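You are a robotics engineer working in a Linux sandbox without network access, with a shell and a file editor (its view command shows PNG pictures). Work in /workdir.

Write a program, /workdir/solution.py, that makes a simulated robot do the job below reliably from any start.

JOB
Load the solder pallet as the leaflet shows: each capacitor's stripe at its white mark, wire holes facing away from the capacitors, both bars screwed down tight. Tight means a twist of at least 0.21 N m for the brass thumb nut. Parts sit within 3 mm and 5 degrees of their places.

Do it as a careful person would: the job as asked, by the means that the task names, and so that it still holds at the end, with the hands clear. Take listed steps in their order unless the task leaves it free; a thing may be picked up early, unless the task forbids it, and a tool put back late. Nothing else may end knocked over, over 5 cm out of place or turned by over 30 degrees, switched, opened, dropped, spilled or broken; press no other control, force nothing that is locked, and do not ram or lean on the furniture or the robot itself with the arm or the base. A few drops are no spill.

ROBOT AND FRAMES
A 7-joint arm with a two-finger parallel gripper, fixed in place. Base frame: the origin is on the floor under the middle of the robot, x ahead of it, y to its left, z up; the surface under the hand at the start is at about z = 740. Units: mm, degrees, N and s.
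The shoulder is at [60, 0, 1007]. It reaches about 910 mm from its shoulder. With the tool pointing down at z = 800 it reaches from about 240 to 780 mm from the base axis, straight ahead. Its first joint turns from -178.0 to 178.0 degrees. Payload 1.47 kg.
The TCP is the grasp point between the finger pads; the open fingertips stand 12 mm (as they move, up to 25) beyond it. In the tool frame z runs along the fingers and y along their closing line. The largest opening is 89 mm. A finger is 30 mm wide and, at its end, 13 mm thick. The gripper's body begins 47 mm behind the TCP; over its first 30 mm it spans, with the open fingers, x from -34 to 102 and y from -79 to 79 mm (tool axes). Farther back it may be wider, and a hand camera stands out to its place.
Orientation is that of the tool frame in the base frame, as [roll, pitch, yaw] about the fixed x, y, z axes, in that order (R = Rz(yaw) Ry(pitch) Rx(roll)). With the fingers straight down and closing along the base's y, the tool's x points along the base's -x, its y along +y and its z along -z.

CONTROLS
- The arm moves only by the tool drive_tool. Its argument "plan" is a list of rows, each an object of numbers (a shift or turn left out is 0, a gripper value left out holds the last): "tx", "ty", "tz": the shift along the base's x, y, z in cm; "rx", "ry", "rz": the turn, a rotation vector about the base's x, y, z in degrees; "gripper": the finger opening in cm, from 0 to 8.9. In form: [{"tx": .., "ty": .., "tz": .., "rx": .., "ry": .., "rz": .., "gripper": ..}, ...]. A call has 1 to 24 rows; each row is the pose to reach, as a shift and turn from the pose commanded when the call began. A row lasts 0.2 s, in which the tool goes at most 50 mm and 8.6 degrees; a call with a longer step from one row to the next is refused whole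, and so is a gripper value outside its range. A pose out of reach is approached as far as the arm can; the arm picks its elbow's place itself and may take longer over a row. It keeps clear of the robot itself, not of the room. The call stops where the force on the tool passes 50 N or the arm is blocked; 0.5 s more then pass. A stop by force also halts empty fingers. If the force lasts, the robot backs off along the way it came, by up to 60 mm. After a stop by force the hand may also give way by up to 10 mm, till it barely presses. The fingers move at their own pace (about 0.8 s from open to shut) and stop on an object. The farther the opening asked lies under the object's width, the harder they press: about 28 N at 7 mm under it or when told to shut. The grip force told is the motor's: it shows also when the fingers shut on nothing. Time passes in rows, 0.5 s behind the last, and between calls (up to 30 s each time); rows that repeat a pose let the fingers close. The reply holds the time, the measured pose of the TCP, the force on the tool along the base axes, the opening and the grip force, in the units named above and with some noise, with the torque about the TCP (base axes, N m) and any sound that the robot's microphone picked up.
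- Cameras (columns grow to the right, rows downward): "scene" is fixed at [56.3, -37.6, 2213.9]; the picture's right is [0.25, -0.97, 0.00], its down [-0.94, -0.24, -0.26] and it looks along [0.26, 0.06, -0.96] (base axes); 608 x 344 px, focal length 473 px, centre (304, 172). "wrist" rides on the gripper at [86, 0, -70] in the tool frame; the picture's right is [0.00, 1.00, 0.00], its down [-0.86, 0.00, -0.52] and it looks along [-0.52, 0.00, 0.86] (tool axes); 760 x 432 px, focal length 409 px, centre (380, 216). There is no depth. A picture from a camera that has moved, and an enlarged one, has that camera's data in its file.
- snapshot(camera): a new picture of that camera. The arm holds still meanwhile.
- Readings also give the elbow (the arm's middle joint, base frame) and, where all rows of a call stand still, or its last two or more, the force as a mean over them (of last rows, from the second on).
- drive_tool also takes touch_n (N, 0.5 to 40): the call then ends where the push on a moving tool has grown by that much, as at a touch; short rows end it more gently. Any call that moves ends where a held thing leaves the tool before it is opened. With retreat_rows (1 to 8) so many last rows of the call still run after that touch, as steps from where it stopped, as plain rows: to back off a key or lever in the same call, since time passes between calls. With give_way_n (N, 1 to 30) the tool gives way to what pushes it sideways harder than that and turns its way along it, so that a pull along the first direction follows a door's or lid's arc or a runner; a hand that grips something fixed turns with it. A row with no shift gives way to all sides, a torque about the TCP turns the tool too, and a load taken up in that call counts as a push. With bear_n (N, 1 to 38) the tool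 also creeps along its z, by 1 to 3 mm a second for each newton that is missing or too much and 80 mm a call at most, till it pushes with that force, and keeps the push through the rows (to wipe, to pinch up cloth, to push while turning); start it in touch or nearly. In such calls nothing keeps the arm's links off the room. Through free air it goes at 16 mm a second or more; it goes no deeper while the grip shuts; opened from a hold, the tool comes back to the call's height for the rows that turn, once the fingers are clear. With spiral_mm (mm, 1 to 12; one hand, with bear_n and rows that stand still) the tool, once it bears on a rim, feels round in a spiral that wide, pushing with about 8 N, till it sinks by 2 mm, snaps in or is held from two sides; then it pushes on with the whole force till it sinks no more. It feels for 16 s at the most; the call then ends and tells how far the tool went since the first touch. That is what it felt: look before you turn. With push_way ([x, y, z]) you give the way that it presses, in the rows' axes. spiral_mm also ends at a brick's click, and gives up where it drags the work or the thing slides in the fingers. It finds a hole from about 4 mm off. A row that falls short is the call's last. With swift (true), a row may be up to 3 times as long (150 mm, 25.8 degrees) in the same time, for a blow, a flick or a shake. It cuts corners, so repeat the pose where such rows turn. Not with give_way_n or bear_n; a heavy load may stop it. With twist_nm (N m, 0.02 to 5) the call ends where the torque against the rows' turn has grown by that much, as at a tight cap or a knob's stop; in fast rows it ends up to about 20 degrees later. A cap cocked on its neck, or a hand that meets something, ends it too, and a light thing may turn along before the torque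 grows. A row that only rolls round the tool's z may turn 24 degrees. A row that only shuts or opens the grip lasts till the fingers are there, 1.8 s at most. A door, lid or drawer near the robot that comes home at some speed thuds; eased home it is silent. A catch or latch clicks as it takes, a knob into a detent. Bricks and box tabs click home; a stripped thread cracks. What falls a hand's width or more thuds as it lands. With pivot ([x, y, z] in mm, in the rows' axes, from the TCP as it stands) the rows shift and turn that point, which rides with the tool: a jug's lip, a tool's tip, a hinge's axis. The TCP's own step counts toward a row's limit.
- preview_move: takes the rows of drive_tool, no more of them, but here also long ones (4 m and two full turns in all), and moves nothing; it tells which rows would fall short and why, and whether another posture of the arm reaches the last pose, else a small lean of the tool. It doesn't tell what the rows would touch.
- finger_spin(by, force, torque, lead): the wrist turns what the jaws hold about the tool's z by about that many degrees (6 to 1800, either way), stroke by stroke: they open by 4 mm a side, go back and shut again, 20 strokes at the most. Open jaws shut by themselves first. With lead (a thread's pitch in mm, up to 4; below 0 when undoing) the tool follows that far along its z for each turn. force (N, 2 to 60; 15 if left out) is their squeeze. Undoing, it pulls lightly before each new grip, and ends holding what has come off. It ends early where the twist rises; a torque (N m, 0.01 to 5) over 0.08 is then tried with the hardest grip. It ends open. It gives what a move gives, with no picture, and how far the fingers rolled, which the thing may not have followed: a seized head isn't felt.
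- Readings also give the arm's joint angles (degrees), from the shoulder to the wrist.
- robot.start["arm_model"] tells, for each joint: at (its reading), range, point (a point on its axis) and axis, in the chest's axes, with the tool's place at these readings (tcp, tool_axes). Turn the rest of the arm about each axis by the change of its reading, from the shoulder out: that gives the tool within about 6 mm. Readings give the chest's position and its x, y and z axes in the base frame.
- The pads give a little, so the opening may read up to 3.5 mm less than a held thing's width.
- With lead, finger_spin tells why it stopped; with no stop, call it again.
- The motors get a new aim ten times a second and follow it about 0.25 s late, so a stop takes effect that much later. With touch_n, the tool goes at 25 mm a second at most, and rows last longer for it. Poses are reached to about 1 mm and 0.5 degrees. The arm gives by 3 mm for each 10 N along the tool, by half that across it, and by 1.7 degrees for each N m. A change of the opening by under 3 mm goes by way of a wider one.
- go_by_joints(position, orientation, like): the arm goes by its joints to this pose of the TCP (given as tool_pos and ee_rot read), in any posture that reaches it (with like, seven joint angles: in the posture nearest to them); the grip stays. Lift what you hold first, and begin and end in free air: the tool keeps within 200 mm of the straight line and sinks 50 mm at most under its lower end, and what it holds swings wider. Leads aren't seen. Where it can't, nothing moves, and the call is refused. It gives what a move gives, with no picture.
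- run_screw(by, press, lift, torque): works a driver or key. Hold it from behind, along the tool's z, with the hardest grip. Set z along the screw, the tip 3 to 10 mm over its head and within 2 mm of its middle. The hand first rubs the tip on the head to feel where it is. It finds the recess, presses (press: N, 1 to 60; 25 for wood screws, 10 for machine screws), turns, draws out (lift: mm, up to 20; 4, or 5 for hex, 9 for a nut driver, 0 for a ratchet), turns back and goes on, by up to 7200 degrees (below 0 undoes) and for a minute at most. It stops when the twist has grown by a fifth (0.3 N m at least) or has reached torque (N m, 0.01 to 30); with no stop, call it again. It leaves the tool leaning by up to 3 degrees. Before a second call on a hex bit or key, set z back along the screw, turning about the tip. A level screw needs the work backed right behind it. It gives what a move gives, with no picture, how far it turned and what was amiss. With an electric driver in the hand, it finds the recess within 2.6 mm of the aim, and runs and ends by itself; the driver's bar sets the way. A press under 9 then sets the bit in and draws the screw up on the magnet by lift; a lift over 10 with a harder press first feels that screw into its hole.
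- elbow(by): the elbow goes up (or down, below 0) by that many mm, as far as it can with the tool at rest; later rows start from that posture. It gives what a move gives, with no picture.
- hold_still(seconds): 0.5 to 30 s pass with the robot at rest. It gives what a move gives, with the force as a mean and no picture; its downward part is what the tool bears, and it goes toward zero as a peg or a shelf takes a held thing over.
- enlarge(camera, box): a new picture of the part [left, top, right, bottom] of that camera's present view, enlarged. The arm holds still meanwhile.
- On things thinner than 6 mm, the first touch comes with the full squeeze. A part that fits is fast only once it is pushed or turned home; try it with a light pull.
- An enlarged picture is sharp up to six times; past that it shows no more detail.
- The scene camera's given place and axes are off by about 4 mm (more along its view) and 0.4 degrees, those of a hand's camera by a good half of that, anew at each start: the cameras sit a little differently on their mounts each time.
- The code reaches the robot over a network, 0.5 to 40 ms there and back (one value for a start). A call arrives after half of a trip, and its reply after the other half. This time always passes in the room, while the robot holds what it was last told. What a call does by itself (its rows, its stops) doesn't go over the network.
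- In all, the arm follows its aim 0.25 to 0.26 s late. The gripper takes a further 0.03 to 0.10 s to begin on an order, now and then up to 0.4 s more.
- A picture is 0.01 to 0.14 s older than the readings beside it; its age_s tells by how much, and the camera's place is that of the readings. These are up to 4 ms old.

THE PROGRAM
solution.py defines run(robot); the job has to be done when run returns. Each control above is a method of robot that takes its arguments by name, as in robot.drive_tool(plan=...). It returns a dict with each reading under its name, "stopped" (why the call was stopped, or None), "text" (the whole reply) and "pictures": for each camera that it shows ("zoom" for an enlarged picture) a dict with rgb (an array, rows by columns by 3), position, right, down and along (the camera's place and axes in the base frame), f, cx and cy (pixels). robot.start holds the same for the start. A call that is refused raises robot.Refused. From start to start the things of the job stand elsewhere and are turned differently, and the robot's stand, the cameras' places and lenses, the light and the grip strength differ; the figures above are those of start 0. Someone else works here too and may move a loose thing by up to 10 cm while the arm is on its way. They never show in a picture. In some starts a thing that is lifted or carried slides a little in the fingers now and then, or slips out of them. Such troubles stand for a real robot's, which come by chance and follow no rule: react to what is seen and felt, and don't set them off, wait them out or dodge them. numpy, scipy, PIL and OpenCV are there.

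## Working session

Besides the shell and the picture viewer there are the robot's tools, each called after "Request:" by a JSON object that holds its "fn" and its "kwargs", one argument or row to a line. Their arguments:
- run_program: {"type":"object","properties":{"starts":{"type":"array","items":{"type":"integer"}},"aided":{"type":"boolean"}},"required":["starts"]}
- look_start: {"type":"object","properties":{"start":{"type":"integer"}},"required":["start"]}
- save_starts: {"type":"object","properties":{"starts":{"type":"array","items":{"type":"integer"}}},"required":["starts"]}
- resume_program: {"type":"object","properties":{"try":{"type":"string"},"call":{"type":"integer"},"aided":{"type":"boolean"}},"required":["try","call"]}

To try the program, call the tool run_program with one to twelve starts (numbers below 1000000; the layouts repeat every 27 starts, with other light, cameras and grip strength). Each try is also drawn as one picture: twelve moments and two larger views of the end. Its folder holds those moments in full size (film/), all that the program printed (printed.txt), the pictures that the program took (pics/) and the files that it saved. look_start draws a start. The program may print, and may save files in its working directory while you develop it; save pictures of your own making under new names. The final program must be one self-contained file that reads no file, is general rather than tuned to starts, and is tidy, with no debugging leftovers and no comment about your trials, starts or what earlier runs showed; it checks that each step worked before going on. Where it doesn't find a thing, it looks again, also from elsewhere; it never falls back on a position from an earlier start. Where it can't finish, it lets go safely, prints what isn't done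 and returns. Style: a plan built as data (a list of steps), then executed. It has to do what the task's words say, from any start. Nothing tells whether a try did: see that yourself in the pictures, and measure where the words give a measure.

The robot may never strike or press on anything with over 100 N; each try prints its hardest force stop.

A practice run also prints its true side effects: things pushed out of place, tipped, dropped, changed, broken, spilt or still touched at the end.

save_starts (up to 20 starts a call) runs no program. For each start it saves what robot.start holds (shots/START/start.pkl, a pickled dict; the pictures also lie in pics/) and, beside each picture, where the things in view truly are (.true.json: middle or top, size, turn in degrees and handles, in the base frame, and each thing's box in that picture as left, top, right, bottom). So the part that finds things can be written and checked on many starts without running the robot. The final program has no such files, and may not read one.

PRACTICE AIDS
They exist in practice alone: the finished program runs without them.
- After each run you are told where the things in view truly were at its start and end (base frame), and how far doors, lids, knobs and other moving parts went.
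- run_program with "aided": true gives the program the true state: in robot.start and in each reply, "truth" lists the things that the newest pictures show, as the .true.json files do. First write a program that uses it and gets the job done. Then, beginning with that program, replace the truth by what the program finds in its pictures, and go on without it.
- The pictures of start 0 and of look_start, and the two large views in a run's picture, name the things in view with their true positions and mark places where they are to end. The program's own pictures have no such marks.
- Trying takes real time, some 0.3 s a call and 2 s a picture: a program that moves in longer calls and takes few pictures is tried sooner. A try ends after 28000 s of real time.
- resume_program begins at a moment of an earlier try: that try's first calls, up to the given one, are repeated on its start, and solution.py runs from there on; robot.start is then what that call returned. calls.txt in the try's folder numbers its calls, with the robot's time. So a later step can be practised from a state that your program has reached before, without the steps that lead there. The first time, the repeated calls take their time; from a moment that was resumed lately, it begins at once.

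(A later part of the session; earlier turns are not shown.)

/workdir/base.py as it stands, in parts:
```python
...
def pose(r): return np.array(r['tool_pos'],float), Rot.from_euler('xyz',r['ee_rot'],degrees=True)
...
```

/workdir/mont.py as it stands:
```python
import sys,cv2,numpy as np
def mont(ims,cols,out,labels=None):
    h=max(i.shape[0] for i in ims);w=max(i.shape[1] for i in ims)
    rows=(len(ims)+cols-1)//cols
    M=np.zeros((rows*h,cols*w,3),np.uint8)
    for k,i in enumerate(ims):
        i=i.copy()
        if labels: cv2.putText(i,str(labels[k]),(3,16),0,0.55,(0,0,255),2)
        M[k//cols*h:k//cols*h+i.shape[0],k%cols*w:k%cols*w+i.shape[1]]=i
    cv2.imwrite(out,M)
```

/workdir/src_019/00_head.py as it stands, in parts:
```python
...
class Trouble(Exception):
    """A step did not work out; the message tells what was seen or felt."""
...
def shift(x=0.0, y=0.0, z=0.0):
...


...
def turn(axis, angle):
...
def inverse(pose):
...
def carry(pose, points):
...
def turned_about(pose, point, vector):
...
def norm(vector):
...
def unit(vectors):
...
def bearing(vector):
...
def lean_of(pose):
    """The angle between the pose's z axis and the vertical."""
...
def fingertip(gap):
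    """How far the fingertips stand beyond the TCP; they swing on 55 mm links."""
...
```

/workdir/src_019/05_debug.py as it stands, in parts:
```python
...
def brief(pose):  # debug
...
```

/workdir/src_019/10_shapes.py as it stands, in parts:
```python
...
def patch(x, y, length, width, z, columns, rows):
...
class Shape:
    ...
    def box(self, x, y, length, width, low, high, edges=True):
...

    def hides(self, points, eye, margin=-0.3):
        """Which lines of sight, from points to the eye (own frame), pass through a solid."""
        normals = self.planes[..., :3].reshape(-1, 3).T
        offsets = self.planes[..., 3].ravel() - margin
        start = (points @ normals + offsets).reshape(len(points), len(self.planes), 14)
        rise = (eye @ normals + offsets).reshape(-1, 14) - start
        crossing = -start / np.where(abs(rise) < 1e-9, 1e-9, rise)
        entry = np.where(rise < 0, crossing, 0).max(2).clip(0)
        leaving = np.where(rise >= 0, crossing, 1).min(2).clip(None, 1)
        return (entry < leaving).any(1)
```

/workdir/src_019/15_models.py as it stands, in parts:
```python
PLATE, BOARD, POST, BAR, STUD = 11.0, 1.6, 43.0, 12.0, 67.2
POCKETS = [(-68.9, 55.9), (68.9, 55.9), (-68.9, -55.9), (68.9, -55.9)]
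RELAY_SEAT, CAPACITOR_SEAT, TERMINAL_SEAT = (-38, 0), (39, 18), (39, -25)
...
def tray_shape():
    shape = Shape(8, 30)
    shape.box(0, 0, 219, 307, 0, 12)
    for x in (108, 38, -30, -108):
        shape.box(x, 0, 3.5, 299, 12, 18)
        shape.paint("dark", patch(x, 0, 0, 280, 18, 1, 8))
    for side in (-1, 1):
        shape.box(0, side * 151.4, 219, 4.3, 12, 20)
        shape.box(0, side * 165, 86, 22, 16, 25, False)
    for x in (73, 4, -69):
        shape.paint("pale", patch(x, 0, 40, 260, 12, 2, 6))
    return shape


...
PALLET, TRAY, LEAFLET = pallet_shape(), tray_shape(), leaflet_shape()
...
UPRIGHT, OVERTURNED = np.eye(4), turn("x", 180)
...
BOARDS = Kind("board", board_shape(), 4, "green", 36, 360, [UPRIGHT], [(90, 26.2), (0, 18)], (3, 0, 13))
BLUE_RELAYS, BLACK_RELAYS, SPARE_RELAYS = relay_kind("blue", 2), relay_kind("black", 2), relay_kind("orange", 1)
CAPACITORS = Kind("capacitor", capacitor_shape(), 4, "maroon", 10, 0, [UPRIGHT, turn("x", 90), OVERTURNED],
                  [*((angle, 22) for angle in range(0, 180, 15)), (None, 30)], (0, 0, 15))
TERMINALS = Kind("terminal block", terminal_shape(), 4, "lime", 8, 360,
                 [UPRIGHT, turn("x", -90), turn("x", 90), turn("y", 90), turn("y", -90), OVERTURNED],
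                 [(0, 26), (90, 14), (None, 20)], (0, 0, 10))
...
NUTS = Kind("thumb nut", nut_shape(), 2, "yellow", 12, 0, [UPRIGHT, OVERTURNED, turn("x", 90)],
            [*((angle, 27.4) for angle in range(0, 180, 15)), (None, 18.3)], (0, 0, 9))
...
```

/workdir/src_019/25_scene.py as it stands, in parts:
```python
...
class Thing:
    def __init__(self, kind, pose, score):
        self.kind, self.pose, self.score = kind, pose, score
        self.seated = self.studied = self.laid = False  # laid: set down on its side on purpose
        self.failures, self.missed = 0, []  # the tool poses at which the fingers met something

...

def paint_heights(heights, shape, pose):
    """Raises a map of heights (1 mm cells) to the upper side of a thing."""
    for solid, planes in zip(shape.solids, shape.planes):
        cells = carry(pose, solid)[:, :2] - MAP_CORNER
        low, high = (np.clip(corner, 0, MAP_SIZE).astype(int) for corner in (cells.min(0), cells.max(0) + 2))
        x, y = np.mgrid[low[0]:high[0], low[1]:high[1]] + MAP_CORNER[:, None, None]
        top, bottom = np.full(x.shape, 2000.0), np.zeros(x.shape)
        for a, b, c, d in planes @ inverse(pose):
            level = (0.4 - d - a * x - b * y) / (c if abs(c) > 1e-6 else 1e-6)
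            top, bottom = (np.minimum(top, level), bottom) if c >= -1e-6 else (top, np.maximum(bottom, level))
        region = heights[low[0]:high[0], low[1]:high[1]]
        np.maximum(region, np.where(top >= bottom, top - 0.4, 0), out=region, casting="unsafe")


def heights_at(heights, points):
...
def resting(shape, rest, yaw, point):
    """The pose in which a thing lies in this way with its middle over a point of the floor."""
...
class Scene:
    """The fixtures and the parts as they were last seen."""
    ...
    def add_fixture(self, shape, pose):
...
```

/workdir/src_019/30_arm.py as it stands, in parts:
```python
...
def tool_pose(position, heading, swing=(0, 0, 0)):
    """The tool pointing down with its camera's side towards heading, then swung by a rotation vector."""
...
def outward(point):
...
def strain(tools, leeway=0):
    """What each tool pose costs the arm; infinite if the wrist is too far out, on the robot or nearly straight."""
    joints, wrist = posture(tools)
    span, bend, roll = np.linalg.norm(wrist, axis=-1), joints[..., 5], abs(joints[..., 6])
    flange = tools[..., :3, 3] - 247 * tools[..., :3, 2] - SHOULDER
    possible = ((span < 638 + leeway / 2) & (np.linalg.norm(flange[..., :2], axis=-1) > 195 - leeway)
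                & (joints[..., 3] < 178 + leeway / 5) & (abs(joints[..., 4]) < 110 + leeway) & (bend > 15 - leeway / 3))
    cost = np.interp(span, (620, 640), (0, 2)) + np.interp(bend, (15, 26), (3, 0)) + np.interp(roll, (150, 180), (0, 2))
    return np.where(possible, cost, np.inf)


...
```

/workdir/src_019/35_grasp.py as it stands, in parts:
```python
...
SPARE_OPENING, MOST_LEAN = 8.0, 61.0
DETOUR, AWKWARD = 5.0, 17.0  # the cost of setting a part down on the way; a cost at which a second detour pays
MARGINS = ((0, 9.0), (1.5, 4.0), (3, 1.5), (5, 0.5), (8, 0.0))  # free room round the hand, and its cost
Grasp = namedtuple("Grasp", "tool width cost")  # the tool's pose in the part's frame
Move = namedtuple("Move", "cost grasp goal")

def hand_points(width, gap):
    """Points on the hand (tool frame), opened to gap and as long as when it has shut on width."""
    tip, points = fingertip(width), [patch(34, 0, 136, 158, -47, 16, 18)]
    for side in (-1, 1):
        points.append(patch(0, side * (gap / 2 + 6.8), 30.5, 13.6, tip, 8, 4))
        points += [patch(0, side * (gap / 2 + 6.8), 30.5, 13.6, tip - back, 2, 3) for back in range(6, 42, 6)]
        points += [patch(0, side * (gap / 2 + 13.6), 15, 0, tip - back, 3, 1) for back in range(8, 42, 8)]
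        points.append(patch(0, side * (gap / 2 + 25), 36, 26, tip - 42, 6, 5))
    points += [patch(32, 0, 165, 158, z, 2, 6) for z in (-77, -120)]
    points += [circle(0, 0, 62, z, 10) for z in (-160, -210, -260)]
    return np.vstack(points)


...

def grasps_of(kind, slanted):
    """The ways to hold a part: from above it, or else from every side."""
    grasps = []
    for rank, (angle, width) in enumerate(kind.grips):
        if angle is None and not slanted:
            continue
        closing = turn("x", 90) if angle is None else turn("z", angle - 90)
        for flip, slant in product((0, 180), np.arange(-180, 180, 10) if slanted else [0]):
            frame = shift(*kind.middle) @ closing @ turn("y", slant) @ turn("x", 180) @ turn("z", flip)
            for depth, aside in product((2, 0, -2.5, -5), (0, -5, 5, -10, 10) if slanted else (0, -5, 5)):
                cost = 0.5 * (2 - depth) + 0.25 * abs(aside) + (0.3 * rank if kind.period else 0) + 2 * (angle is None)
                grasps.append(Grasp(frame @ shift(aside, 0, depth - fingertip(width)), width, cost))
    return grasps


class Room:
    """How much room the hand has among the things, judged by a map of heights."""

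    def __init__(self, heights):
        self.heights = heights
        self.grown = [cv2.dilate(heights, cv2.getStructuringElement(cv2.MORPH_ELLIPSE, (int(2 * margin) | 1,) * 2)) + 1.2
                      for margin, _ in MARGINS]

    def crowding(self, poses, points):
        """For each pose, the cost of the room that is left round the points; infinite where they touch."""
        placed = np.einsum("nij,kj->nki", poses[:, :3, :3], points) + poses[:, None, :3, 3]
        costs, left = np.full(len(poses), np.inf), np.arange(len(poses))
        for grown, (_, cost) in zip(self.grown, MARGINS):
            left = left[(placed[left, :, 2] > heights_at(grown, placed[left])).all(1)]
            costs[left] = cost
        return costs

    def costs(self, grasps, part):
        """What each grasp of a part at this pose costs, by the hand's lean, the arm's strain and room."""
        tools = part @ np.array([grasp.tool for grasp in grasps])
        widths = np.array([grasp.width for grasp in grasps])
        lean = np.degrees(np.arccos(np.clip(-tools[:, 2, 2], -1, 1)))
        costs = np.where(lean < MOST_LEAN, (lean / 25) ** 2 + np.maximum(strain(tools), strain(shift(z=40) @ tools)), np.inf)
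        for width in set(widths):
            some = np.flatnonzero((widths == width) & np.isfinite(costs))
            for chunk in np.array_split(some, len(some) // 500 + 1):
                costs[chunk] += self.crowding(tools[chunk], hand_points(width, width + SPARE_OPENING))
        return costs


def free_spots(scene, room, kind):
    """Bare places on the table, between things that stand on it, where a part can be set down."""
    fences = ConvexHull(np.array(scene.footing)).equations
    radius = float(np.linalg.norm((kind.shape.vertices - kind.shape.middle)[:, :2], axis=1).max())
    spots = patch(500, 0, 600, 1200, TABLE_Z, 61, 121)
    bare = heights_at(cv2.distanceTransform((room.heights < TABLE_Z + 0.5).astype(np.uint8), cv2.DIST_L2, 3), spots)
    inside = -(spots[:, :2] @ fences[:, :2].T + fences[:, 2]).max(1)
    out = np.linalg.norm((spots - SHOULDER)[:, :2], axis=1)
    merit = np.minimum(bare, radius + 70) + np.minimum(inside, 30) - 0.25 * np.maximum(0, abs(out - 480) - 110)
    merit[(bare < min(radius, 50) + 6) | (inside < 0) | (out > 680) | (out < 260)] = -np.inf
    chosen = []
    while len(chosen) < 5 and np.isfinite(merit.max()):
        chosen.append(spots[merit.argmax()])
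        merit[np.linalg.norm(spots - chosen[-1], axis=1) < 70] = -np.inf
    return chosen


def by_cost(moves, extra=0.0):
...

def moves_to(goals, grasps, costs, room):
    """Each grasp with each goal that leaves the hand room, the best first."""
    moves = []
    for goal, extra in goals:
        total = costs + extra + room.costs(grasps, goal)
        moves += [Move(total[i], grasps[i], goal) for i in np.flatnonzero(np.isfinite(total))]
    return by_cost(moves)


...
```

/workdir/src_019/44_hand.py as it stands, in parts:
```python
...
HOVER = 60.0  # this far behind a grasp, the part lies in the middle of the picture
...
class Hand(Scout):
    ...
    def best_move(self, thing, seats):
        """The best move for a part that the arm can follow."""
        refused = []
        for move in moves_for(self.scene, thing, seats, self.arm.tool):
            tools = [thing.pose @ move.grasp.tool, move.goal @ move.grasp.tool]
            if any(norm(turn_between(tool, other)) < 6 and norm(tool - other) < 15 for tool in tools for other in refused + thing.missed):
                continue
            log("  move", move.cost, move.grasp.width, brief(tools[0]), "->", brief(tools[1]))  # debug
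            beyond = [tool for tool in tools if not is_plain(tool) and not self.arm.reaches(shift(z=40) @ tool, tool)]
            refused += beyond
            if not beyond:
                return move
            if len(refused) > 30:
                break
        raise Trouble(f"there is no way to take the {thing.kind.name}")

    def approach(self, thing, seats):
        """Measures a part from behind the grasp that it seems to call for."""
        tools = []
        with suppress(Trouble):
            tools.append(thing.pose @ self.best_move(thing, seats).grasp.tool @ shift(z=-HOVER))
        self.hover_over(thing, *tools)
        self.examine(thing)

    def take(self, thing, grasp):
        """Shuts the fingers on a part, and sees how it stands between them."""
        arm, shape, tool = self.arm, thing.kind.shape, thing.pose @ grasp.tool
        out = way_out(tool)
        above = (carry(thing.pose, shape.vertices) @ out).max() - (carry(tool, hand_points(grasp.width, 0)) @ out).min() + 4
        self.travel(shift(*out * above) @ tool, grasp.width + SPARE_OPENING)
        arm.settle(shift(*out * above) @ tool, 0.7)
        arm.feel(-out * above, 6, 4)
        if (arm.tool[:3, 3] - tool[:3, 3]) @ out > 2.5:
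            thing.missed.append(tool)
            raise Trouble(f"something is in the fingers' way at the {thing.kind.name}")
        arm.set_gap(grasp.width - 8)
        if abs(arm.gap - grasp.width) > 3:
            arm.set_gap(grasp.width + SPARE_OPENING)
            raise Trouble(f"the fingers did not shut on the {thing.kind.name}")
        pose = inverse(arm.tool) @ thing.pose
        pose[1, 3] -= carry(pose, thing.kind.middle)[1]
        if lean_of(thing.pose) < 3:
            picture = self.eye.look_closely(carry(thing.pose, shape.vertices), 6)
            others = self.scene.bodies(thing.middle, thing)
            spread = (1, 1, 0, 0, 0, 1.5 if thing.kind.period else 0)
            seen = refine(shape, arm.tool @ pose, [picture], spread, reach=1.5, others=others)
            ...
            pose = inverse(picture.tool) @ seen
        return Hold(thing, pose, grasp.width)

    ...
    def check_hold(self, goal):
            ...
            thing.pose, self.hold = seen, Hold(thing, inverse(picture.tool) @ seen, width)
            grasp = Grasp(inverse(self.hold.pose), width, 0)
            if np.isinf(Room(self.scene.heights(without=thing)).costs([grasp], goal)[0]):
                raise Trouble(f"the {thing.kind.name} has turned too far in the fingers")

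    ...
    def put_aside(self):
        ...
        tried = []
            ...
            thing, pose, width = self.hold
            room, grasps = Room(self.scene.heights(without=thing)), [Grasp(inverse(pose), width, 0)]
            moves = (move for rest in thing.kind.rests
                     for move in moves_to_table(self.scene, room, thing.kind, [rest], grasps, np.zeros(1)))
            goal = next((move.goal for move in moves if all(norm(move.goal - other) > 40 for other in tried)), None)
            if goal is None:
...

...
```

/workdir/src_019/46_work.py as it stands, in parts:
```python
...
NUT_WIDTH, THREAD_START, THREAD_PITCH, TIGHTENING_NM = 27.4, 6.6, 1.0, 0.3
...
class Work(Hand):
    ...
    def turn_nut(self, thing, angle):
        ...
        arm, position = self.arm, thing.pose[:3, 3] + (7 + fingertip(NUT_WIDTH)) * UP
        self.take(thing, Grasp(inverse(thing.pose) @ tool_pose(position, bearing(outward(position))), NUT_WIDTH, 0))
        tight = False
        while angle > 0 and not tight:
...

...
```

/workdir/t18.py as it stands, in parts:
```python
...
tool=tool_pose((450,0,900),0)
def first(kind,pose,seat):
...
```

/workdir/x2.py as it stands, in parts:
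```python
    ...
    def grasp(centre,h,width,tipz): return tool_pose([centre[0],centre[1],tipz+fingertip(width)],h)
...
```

```bash
cd /workdir
python - <<'E'
import re
def sub(f,a,b):
    s=open(f).read(); assert s.count(a)==1,(f,a,s.count(a)); open(f,'w').write(s.replace(a,b))
sub('src/15_models.py','''        shape.box(0, side * 165, 86, 22, 16, 25, False)
''','''        shape.box(0, side * 169.7, 80, 5.6, 15.5, 22, False)
        for x in (-39, 39):
            shape.box(x, side * 161, 5.6, 16, 10, 21, False)
''')
sub('src/10_shapes.py','''    def hides(self''','''    def contains(self, points):
        return (np.einsum("spj,nj->nsp", self.planes[..., :3], points) + self.planes[..., 3] < 0).all(2).any(1)

    def hides(self''')
sub('src/25_scene.py','''def paint_heights(heights, shape, pose):
    """Raises a map of heights (1 mm cells) to the upper side of a thing."""
    for solid, planes in zip(shape.solids, shape.planes):
''','''def paint_heights(heights, shape, pose, up_to=np.inf):
    """Raises a map of heights (1 mm cells) to the upper side of a thing, or of its lower solids."""
    for solid, planes in zip(shape.solids, shape.planes):
        if solid[:, 2].max() > up_to:
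            continue
''')
sub('src/30_arm.py','(span < 638 + leeway / 2)','(span < 642 + leeway / 5)')
sub('src/30_arm.py','np.interp(span, (620, 640), (0, 2))','np.interp(span, (620, 637, 642), (0, 2, 6))')
s=open('src/35_grasp.py').read()
head=s[:s.index('Grasp = namedtuple')]
hand=s[s.index('def hand_points'):s.index('def grasps_of')]
room=s[s.index('class Room'):s.index('    def costs(self')]
spots=s[s.index('def free_spots'):s.index('def moves_to(')]
new=head+'''
# Families of grasps: the hand's slants in the pads' plane and its tilts across it, the fingertips' depths and offsets.
PLAIN = ([0], [0], (2, 0, -2.5, -5), (0, -5, 5))
SLANTED = (range(-180, 180, 10), [0], (2, 0, -2.5, -5), range(-10, 11, 5))
MAKESHIFT = (range(-180, 180, 15), (0, -6, 6, -10, 10), (2, 0, -2, -4.5, -7, -10), range(-20, 21, 4))

Grasp = namedtuple("Grasp", "tool entry width cost")  # the tool in the part's frame: holding it, and before shutting
Move = namedtuple("Move", "cost grasp goal")


'''+hand+'''def grasps_of(thing, slants, tilts, depths, asides):
    """The ways to hold a part as it lies, in which both pads get a bite on it."""
    kind, grasps, up = thing.kind, [], thing.pose[2, :3]
    for rank, (angle, width) in enumerate(kind.grips):
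        closing = shift(z=width / 2) @ turn("x", 90) if angle is None else shift(*kind.middle) @ turn("z", angle - 90)
        face = carry(closing @ turn("x", 90), patch(0, 0, 50, 50, 0, 51, 51))
        face = face[np.all([kind.shape.contains(face + side * (width / 2 - 1) * closing[:3, 1]) for side in (-1, 1)], 0)]
        for flip, slant, tilt in product((0, 180), slants, tilts):
            frame = closing @ turn("y", slant) @ turn("x", 180) @ turn("z", flip)
            tilted = turned_about(frame, frame[:3, 3], tilt * unit(np.cross(frame[:3, 1], up)))
            if 180 - lean_of(thing.pose @ tilted) > MOST_LEAN:
                continue
            x, _, z = carry(inverse(frame), face).T
            for depth, aside in product(depths, asides):
                bite = np.minimum(depth - z - width / 2 * abs(np.radians(tilt)), 15 - abs(x - aside)).max()
                cost = (0.5 * (2 - depth) + 0.25 * abs(aside) + 0.4 * abs(tilt) + max(0, 6 - bite)
                        + (0.3 * rank if kind.period else 0) + 2 * (angle is None))
                if bite >= 3.5:
                    offset = shift(aside, 0, depth - fingertip(width))
                    grasps.append(Grasp(frame @ offset, tilted @ offset, width, cost))
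    return grasps


'''+room+'''    def costs(self, tools, widths):
        """What it costs to open or shut the fingers at each tool pose, by lean, the arm's strain and room."""
        tools, widths = np.reshape(tools, (-1, 4, 4)), np.array(widths)
        lean = np.degrees(np.arccos(np.clip(-tools[:, 2, 2], -1, 1)))
        costs = np.where(lean < MOST_LEAN, (lean / 25) ** 2 + np.maximum(strain(tools), strain(shift(z=40) @ tools)), np.inf)
        for width in set(widths):
            some = np.flatnonzero((widths == width) & np.isfinite(costs))
            for chunk in np.array_split(some, len(some) // 500 + 1):
                costs[chunk] += self.crowding(tools[chunk], hand_points(width, width + SPARE_OPENING))
        return costs


'''+spots+'''def moves_to(goals, grasps, room):
    """Each grasp with each goal that leaves the hand room, the best first."""
    moves, tools = [], np.reshape([grasp.tool for grasp in grasps], (-1, 4, 4))
    for goal, extra in goals:
        costs = room.costs(goal @ tools, [grasp.width for grasp in grasps])
        moves += [Move(grasp.cost + cost + extra, grasp, goal) for grasp, cost in zip(grasps, costs) if np.isfinite(cost)]
    return by_cost(moves)


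def moves_to_table(scene, room, kind, rests, grasps):
    """Moves that leave a part on a free spot, lying in one of these ways, its top rather away from the robot."""
    spots, moves = free_spots(scene, room, kind), []
    for rest in rests:
        leans = ((180 - lean_of(rest @ grasp.tool), grasp) for grasp in grasps)
        promising = by_cost(Move(grasp.cost + (lean / 25) ** 2, grasp, None) for lean, grasp in leans if lean < MOST_LEAN)
        goals = [(resting(kind.shape, rest, yaw, spot), 0.3 * rank) for rank, spot in enumerate(spots) for yaw in range(0, 360, 30)]
        goals = [(goal, extra + 4 * max(0, -goal[:3, 2] @ outward(goal[:3, 3]))) for goal, extra in goals
                 if room.crowding(shift(z=2) @ goal[None], kind.shape.points[::2])[0] <= 0.5]
        moves += moves_to(goals, [move.grasp for move in promising[:240]], room)
    return by_cost(moves)


def moves_for(scene, thing, seats, tool):
    """Ways to move a part, in falling order of worth: to its seat, upright onto the table, or at least free."""
    kind, seats, heights = thing.kind, [(seat, 0) for seat in seats], scene.heights(without=thing)
    paint_heights(heights, kind.shape, thing.pose, up_to=kind.shape.deck)
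    room = Room(heights)

    def possible(family):
        grasps = grasps_of(thing, *family)
        tools = thing.pose @ np.reshape([grasp.entry for grasp in grasps], (-1, 4, 4))
        turning = np.arccos(((np.einsum("nij,ij->n", tools[:, :3, :3], tool[:3, :3]) - 1) / 2).clip(-1, 1))
        costs = room.costs(tools, [grasp.width for grasp in grasps]) + 0.3 * turning
        return [grasp._replace(cost=grasp.cost + cost) for grasp, cost in zip(grasps, costs) if np.isfinite(cost)]

    def via_table(rests, grasps):
        return moves_to_table(scene, room, kind, rests, grasps)

    if lean_of(thing.pose) < 3:
        seating = moves_to(seats, grasps_of(thing, *PLAIN), room)
        if not seating:
            return
        direct = moves_to(seats, possible(PLAIN), room)
        yield from (move for move in direct if move.cost < seating[0].cost + DETOUR + 1)
        yield from by_cost(direct + by_cost(via_table([UPRIGHT], possible(SLANTED)), seating[0].cost + DETOUR))
    else:
        slanted = possible(SLANTED)
        raising = via_table([UPRIGHT], slanted)
        yield from (move for move in raising if move.cost < AWKWARD)
        laying = via_table([rest for rest in kind.rests if abs(rest[2, 2]) < 0.5], slanted)
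        yield from by_cost(raising + ([] if thing.laid else by_cost(laying, AWKWARD - DETOUR)))
        yield from via_table([turn(axis, angle) for axis in "xy" for angle in (-12, 12)], slanted)
        yield from laying
        yield from via_table([OVERTURNED], slanted)
    makeshift = possible(MAKESHIFT)
    for rest in kind.rests:
        yield from via_table([rest], makeshift)
'''
open('src/35_grasp.py','w').write(new)
f='src/44_hand.py'
sub(f,'tools = [thing.pose @ move.grasp.tool, move.goal @ move.grasp.tool]','tools = [thing.pose @ move.grasp.entry, move.goal @ move.grasp.tool]')
sub(f,'''        raise Trouble(f"there is no way to take''','''        thing.missed = []
        raise Trouble(f"there is no way to take''')
sub(f,'.grasp.tool @ shift(z=-HOVER))','.grasp.entry @ shift(z=-HOVER))')
sub(f,'thing.pose @ grasp.tool\n','thing.pose @ grasp.entry\n')
sub(f,'''        if (arm.tool[:3, 3] - tool[:3, 3]) @ out > 2.5:
            thing.missed.append(tool)
''','''        thing.missed.append(tool)
        if (arm.tool[:3, 3] - tool[:3, 3]) @ out > 2.5:
''')
sub(f,'''        pose = inverse(arm.tool) @ thing.pose
        pose[1, 3] -= carry(pose, thing.kind.middle)[1]
        if lean_of(thing.pose) < 3:
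''','''        pose = inverse(arm.tool) @ tool @ inverse(grasp.tool)
        pose[1, 3] -= carry(pose @ grasp.tool, (0, 0, 15))[1]
        if lean_of(arm.tool @ pose) < 3:
''')
sub(f,'''            grasp = Grasp(inverse(self.hold.pose), width, 0)
            if np.isinf(Room(self.scene.heights(without=thing)).costs([grasp], goal)[0]):
''','''            if np.isinf(Room(self.scene.heights(without=thing)).costs([goal @ inverse(self.hold.pose)], [width])[0]):
''')
sub(f,'[Grasp(inverse(pose), width, 0)]','[Grasp(inverse(pose), None, width, 0)]')
sub(f,'''            moves = (move for rest in thing.kind.rests
                     for move in moves_to_table(self.scene, room, thing.kind, [rest], grasps, np.zeros(1)))
''','''            moves = (move for rest in thing.kind.rests for move in moves_to_table(self.scene, room, thing.kind, [rest], grasps))
''')
sub('src/46_work.py','''        self.take(thing, Grasp(inverse(thing.pose) @ tool_pose(position, bearing(outward(position))), NUT_WIDTH, 0))
''','''        tool = inverse(thing.pose) @ tool_pose(position, bearing(outward(position)))
        self.take(thing, Grasp(tool, tool, NUT_WIDTH, 0))
''')
E
cat t18.py; python build.py; python chk.py
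```

```text
from lib import *
import lib; lib.log=lambda *a:None
# all layouts: radius of parts
far=[]
for s in range(27):
    for t in truth(s):
        if max(t['size'])<250:
            r=radius_of(np.array(t['centre']))
            if r>715 or r<270: far.append((round(r),s,t['name'][-9:],t['centre'][:2]))
print(sorted(far))
sc=Scene(); pal=shift(450,0,740)@turn('z',-90); sc.add_fixture(PALLET,pal); sc.add_fixture(TRAY,pal@shift(-295,36,0)); sc.footing+= [np.array([800,-500]),np.array([300,-520])]
tool=tool_pose((450,0,900),0)
def first(kind,pose,seat):
    th=Thing(kind,pose,.8); sc.things=[th]; seats=[seat@turn('z',a) for a in range(0,360,kind.period or 360)]
    m=next(moves_for(sc,th,seats,tool),None)
    if m is None: return '  NONE'
    return '%s%4.0f/%2.0f'%('d' if any(m.goal is s for s in seats) else 'v',m.cost,180-lean_of(pose@m.grasp.tool))
kinds=[BOARDS,BLUE_RELAYS,CAPACITORS,TERMINALS,BARS,NUTS][int(sys.argv[1])::2]
for kind in kinds:
    for r in (150,200,720,780,830,880):
        t=time.time(); az=-35 if r>300 else 10
        print(kind.name[:6],r,[first(kind,resting(kind.shape,UPRIGHT,yaw,np.array([60+r*np.cos(np.radians(az)),r*np.sin(np.radians(az)),740])),pal@shift(69,56,11 if kind is not BARS else 43)@turn('z',0) if kind is not BARS else pal@shift(30.9,0,43)) for yaw in ((-35,-10,10,30,55,145) if kind.period else (0,))],'%.1fs'%(time.time()-t),flush=True)
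1961 lines
unused local thing misses
unused local near stripe_in
unused local middle find_fixture
unused local spot fit
unused local extra moves_to
unused local level ways_between
unused local pallet overview
unused local side overview
unused local sign look_around
unused local pivot fit_in_hand
unused local seat seats_of
unused local nut_level make_plan
unused {'_pickle', 'run'}
unused methods set()
```

```bash
cd /workdir; export OMP_NUM_THREADS=1 OPENBLAS_NUM_THREADS=1; sed -i 's/\.missed/.tried/g' src/*.py; sed -i 's/# the tool poses at which the fingers met something/# the tool poses from which it was to be taken/' src/25_scene.py; cat > t20.py <<'E'
# Monte Carlo of the grasp planner for parts dropped anywhere
from lib import *
import lib; lib.log=lambda *a:None
from collections import Counter
rng=np.random.default_rng(int(sys.argv[1]))
pal=shift(450,0,740)@turn('z',-90); tray=pal@shift(-295,36,0)
def scene(stage):
    sc=Scene(); sc.add_fixture(PALLET,pal); sc.add_fixture(TRAY,tray); sc.footing+= [np.array([800,-500]),np.array([300,-520])]
    for i,(x,y) in enumerate(POCKETS):
        b=pal@shift(x,y,PLATE)
        for n,(k,o) in enumerate(((BOARDS,(0,0,0)),(BLUE_RELAYS,(*RELAY_SEAT,BOARD)),(CAPACITORS,(*CAPACITOR_SEAT,BOARD)),(TERMINALS,(*TERMINAL_SEAT,BOARD)))):
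            if 4*n+i<stage: t=Thing(k,b@shift(*o),.8); t.seated=True; sc.things.append(t)
    return sc
tool=tool_pose((450,0,900),0)
def drop(sc,kind,where):
    H=sc.heights(); sh=kind.shape
    while True:
        rest=kind.rests[rng.integers(len(kind.rests))]
        p=carry(pal,(rng.uniform(-150,150),rng.uniform(-128,128),0)) if where=='pallet' else carry(tray,(rng.uniform(-135,135),rng.uniform(-200,200),0))
        pose=resting(sh,rest,rng.uniform(0,360),p)
        V=carry(pose,sh.vertices); lo,hi=V.min(0),V.max(0)
        g=patch(*((lo+hi)/2)[:2],*(hi-lo)[:2],0,24,24); zs=np.linspace(lo[2]+.3,hi[2]-.3,12)
        ins=np.array([sh.contains(carry(inverse(pose),g+[0,0,z])) for z in zs]); ok=ins.any(0); bottom=zs[ins.argmax(0)][ok]-.3; g=g[ok]
        gap=bottom-heights_at(H,g); lift=-gap.min(); c=g[gap+lift<.4][:,:2]
        try: eq=ConvexHull(c).equations
        except Exception: continue
        m=carry(pose,sh.middle)[:2]
        if (eq[:,:2]@m+eq[:,2]).max()<.5: return shift(z=lift)@pose
res=Counter(); bad=[]
import pickle
for n in range(int(sys.argv[2])):
    kind,stage=[(BLUE_RELAYS,4+rng.integers(4)),(CAPACITORS,8+rng.integers(4)),(TERMINALS,12+rng.integers(4)),(NUTS,16)][n%4]
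    where=('pallet','tray')[n//4%2]
    sc=scene(stage); pose=drop(sc,kind,where); th=Thing(kind,pose,.8); sc.things.append(th)
    seat=pal@shift(*POCKETS[3],PLATE)@shift(*{'b':RELAY_SEAT,'c':CAPACITOR_SEAT,'t':TERMINAL_SEAT}[kind.name[0]],BOARD) if kind is not NUTS else pal@shift(30.9,0,61.6)
    seats=[seat@turn('z',a) for a in range(0,360,kind.period or 360)]
    t=time.time(); m=next(moves_for(sc,th,seats,tool),None); t=time.time()-t
    r='none' if m is None else 'tilt' if norm(m.grasp.tool-m.grasp.entry)>.01 else 'ok'
    res[kind.name,where,r]+=1
    if r!='ok' or t>6: print(kind.name,where,r,brief(inverse(pal if where=='pallet' else tray)@pose),np.round(pose[2,:3]),'%.1fs'%t,m and round(m.cost,1),flush=True); bad.append((kind.name,stage,pose))
print(sorted(res.items()))
E
(timeout 550 python t20.py 1 160 > /tmp/a.txt 2>&1 &  timeout 550 python t20.py 2 160 > /tmp/b.txt 2>&1; wait); cat /tmp/a.txt /tmp/b.txt
```

```text
capacitor pallet ok (67.4 10.6 43.8 | -170.3 lean 0.0) [ 0.  0. -1.] 10.1s 3.1
thumb nut pallet ok (125.2 -117.9 29.3 | -79.7 lean 0.0) [ 0.  0. -1.] 7.9s 1.7
terminal block tray ok (47.5 119.7 24.9 | 76.9 lean 90.0) [ 0. -1.  0.] 6.8s 12.4
thumb nut tray ok (16.7 -44.9 30.3 | 15.0 lean 0.0) [ 0.  0. -1.] 7.8s 2.0
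thumb nut pallet ok (-110.5 55.3 60.5 | -69.6 lean 0.0) [ 0.  0. -1.] 10.2s 1.7
blue relay tray ok (62.2 107.4 36.8 | -172.4 lean 90.0) [0. 1. 0.] 10.3s 12.0
thumb nut pallet ok (5.3 -95.1 13.8 | -81.0 lean 0.0) [0. 0. 1.] 12.8s 12.4
blue relay tray ok (-89.4 -15.5 36.8 | 43.5 lean 90.0) [0. 1. 0.] 10.5s 12.2
capacitor tray ok (5.4 103.0 23.0 | -140.5 lean 90.0) [0. 1. 0.] 7.1s 13.0
blue relay pallet ok (-9.1 -22.1 34.3 | -74.2 lean 90.0) [-1.  0.  0.] 8.6s 13.6
terminal block pallet ok (115.6 -98.2 24.5 | 40.2 lean 90.0) [ 0. -1.  0.] 8.3s 12.2
blue relay tray ok (62.6 -200.3 15.8 | 102.9 lean 90.0) [-1.  0.  0.] 6.5s 13.1
thumb nut tray none (62.9 -175.8 13.7 | 139.7 lean 90.0) [0. 1. 0.] 5.9s None
blue relay pallet ok (127.6 135.2 35.8 | -13.8 lean 90.0) [0. 1. 0.] 8.2s 12.1
capacitor tray ok (0.7 -169.1 52.0 | 66.1 lean 0.0) [ 0.  0. -1.] 12.1s 0.0
thumb nut tray ok (80.6 33.4 25.7 | 167.4 lean 90.0) [0. 1. 0.] 6.2s 12.4
blue relay tray ok (-44.0 39.2 36.8 | -144.6 lean 90.0) [0. 1. 0.] 8.2s 12.2
thumb nut tray ok (74.2 115.0 30.3 | 28.1 lean 0.0) [ 0.  0. -1.] 8.1s 2.0
terminal block pallet none (-73.7 -94.7 20.7 | -66.4 lean 90.0) [0. 1. 0.] 4.7s None
capacitor pallet ok (-10.3 99.1 43.8 | -30.5 lean 0.0) [ 0.  0. -1.] 6.2s 0.1
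terminal block tray ok (-80.5 -172.7 12.9 | 115.6 lean 90.0) [-1.  0.  0.] 10.2s 8.9
blue relay pallet ok (-73.0 -20.0 38.6 | -145.4 lean 90.0) [0. 1. 0.] 7.5s 13.9
thumb nut tray ok (-67.2 -95.1 30.3 | 94.4 lean 0.0) [ 0.  0. -1.] 6.2s 2.0
terminal block pallet ok (11.8 64.7 49.1 | 158.8 lean 90.0) [0. 1. 0.] 10.1s 12.1
terminal block tray ok (20.1 -28.0 24.9 | 93.2 lean 90.0) [-1.  0.  0.] 10.7s 12.3
terminal block pallet none (-60.7 -33.9 32.5 | -9.4 lean 0.0) [ 0.  0. -1.] 5.6s None
thumb nut tray ok (-43.7 -132.1 25.7 | -101.9 lean 90.0) [0. 1. 0.] 8.3s 13.4
blue relay pallet ok (105.6 41.4 42.4 | -11.1 lean 90.0) [0. 1. 0.] 7.3s 12.1
thumb nut pallet ok (-1.9 123.5 29.3 | -120.6 lean 0.0) [ 0.  0. -1.] 7.8s 1.9
capacitor tray ok (-76.0 -15.1 23.0 | -134.0 lean 90.0) [0. 1. 0.] 10.6s 13.1
[(('blue relay', 'pallet', 'ok'), 20), (('blue relay', 'tray', 'ok'), 20), (('capacitor', 'pallet', 'ok'), 20), (('capacitor', 'tray', 'ok'), 20), (('terminal block', 'pallet', 'none'), 2), (('terminal block', 'pallet', 'ok'), 18), (('terminal block', 'tray', 'ok'), 20), (('thumb nut', 'pallet', 'ok'), 20), (('thumb nut', 'tray', 'none'), 1), (('thumb nut', 'tray', 'ok'), 19)]
thumb nut pallet ok (26.5 32.4 60.5 | -20.6 lean 0.0) [ 0.  0. -1.] 9.2s 1.7
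capacitor tray ok (-121.9 62.8 30.0 | 47.5 lean 0.0) [ 0.  0. -1.] 8.3s 3.5
thumb nut tray none (-89.5 176.9 13.7 | -36.7 lean 90.0) [0. 1. 0.] 2.8s None
thumb nut pallet ok (61.5 -116.5 29.3 | -33.4 lean 0.0) [ 0.  0. -1.] 6.8s 2.5
capacitor tray ok (-97.3 177.6 30.0 | 105.9 lean 0.0) [ 0.  0. -1.] 6.9s 0.4
terminal block pallet ok (-106.6 -61.6 55.1 | 90.8 lean 90.0) [1. 0. 0.] 10.0s 12.3
thumb nut tray ok (-75.0 179.5 13.7 | -31.4 lean 90.0) [0. 1. 0.] 6.7s 16.0
terminal block pallet ok (-0.3 35.7 26.7 | -75.7 lean 90.0) [1. 0. 0.] 6.2s 20.5
terminal block tray ok (-84.9 -103.2 31.9 | -16.5 lean 0.0) [ 0.  0. -1.] 10.0s 0.1
thumb nut tray ok (133.1 193.6 18.3 | 165.7 lean 0.0) [ 0.  0. -1.] 8.1s 1.7
terminal block tray ok (-25.1 173.0 28.9 | -82.5 lean 90.0) [0. 1. 0.] 7.1s 12.4
capacitor tray ok (122.4 158.1 30.0 | 7.1 lean 0.0) [ 0.  0. -1.] 10.3s 0.8
thumb nut tray none (53.4 163.7 13.7 | 131.8 lean 90.0) [0. 1. 0.] 6.3s None
blue relay tray ok (139.4 177.8 24.8 | -110.3 lean 90.0) [0. 1. 0.] 8.7s 12.4
terminal block tray ok (28.0 132.0 24.9 | -167.8 lean 90.0) [-1.  0.  0.] 9.4s 12.7
thumb nut tray ok (7.6 57.7 30.3 | -101.6 lean 0.0) [ 0.  0. -1.] 9.1s 2.0
capacitor pallet ok (-145.0 -118.5 41.0 | -111.6 lean 0.0) [ 0.  0. -1.] 6.2s 21.8
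thumb nut pallet ok (-116.7 42.3 60.5 | -135.6 lean 0.0) [ 0.  0. -1.] 9.4s 1.7
blue relay tray ok (-105.8 3.2 42.8 | -177.3 lean 90.0) [0. 1. 0.] 9.3s 12.0
thumb nut tray ok (-72.1 -82.3 30.3 | -113.0 lean 0.0) [ 0.  0. -1.] 7.7s 2.0
capacitor pallet ok (-18.5 -40.7 48.2 | 73.9 lean 0.0) [ 0.  0. -1.] 10.7s 0.3
terminal block pallet ok (110.6 -88.6 30.5 | -114.3 lean 90.0) [1. 0. 0.] 9.8s 12.4
blue relay pallet ok (108.2 83.8 43.0 | -22.3 lean 90.0) [0. 1. 0.] 8.5s 12.1
terminal block pallet ok (73.2 13.9 26.7 | -24.1 lean 90.0) [-1.  0.  0.] 6.4s 15.2
thumb nut pallet ok (-148.8 -111.4 29.3 | -129.5 lean 0.0) [ 0.  0. -1.] 8.8s 2.1
thumb nut tray ok (-77.2 -68.0 25.7 | -79.2 lean 90.0) [0. 1. 0.] 9.4s 12.7
[(('blue relay', 'pallet', 'ok'), 20), (('blue relay', 'tray', 'ok'), 20), (('capacitor', 'pallet', 'ok'), 20), (('capacitor', 'tray', 'ok'), 20), (('terminal block', 'pallet', 'ok'), 20), (('terminal block', 'tray', 'ok'), 20), (('thumb nut', 'pallet', 'ok'), 20), (('thumb nut', 'tray', 'none'), 2), (('thumb nut', 'tray', 'ok'), 18)]
```

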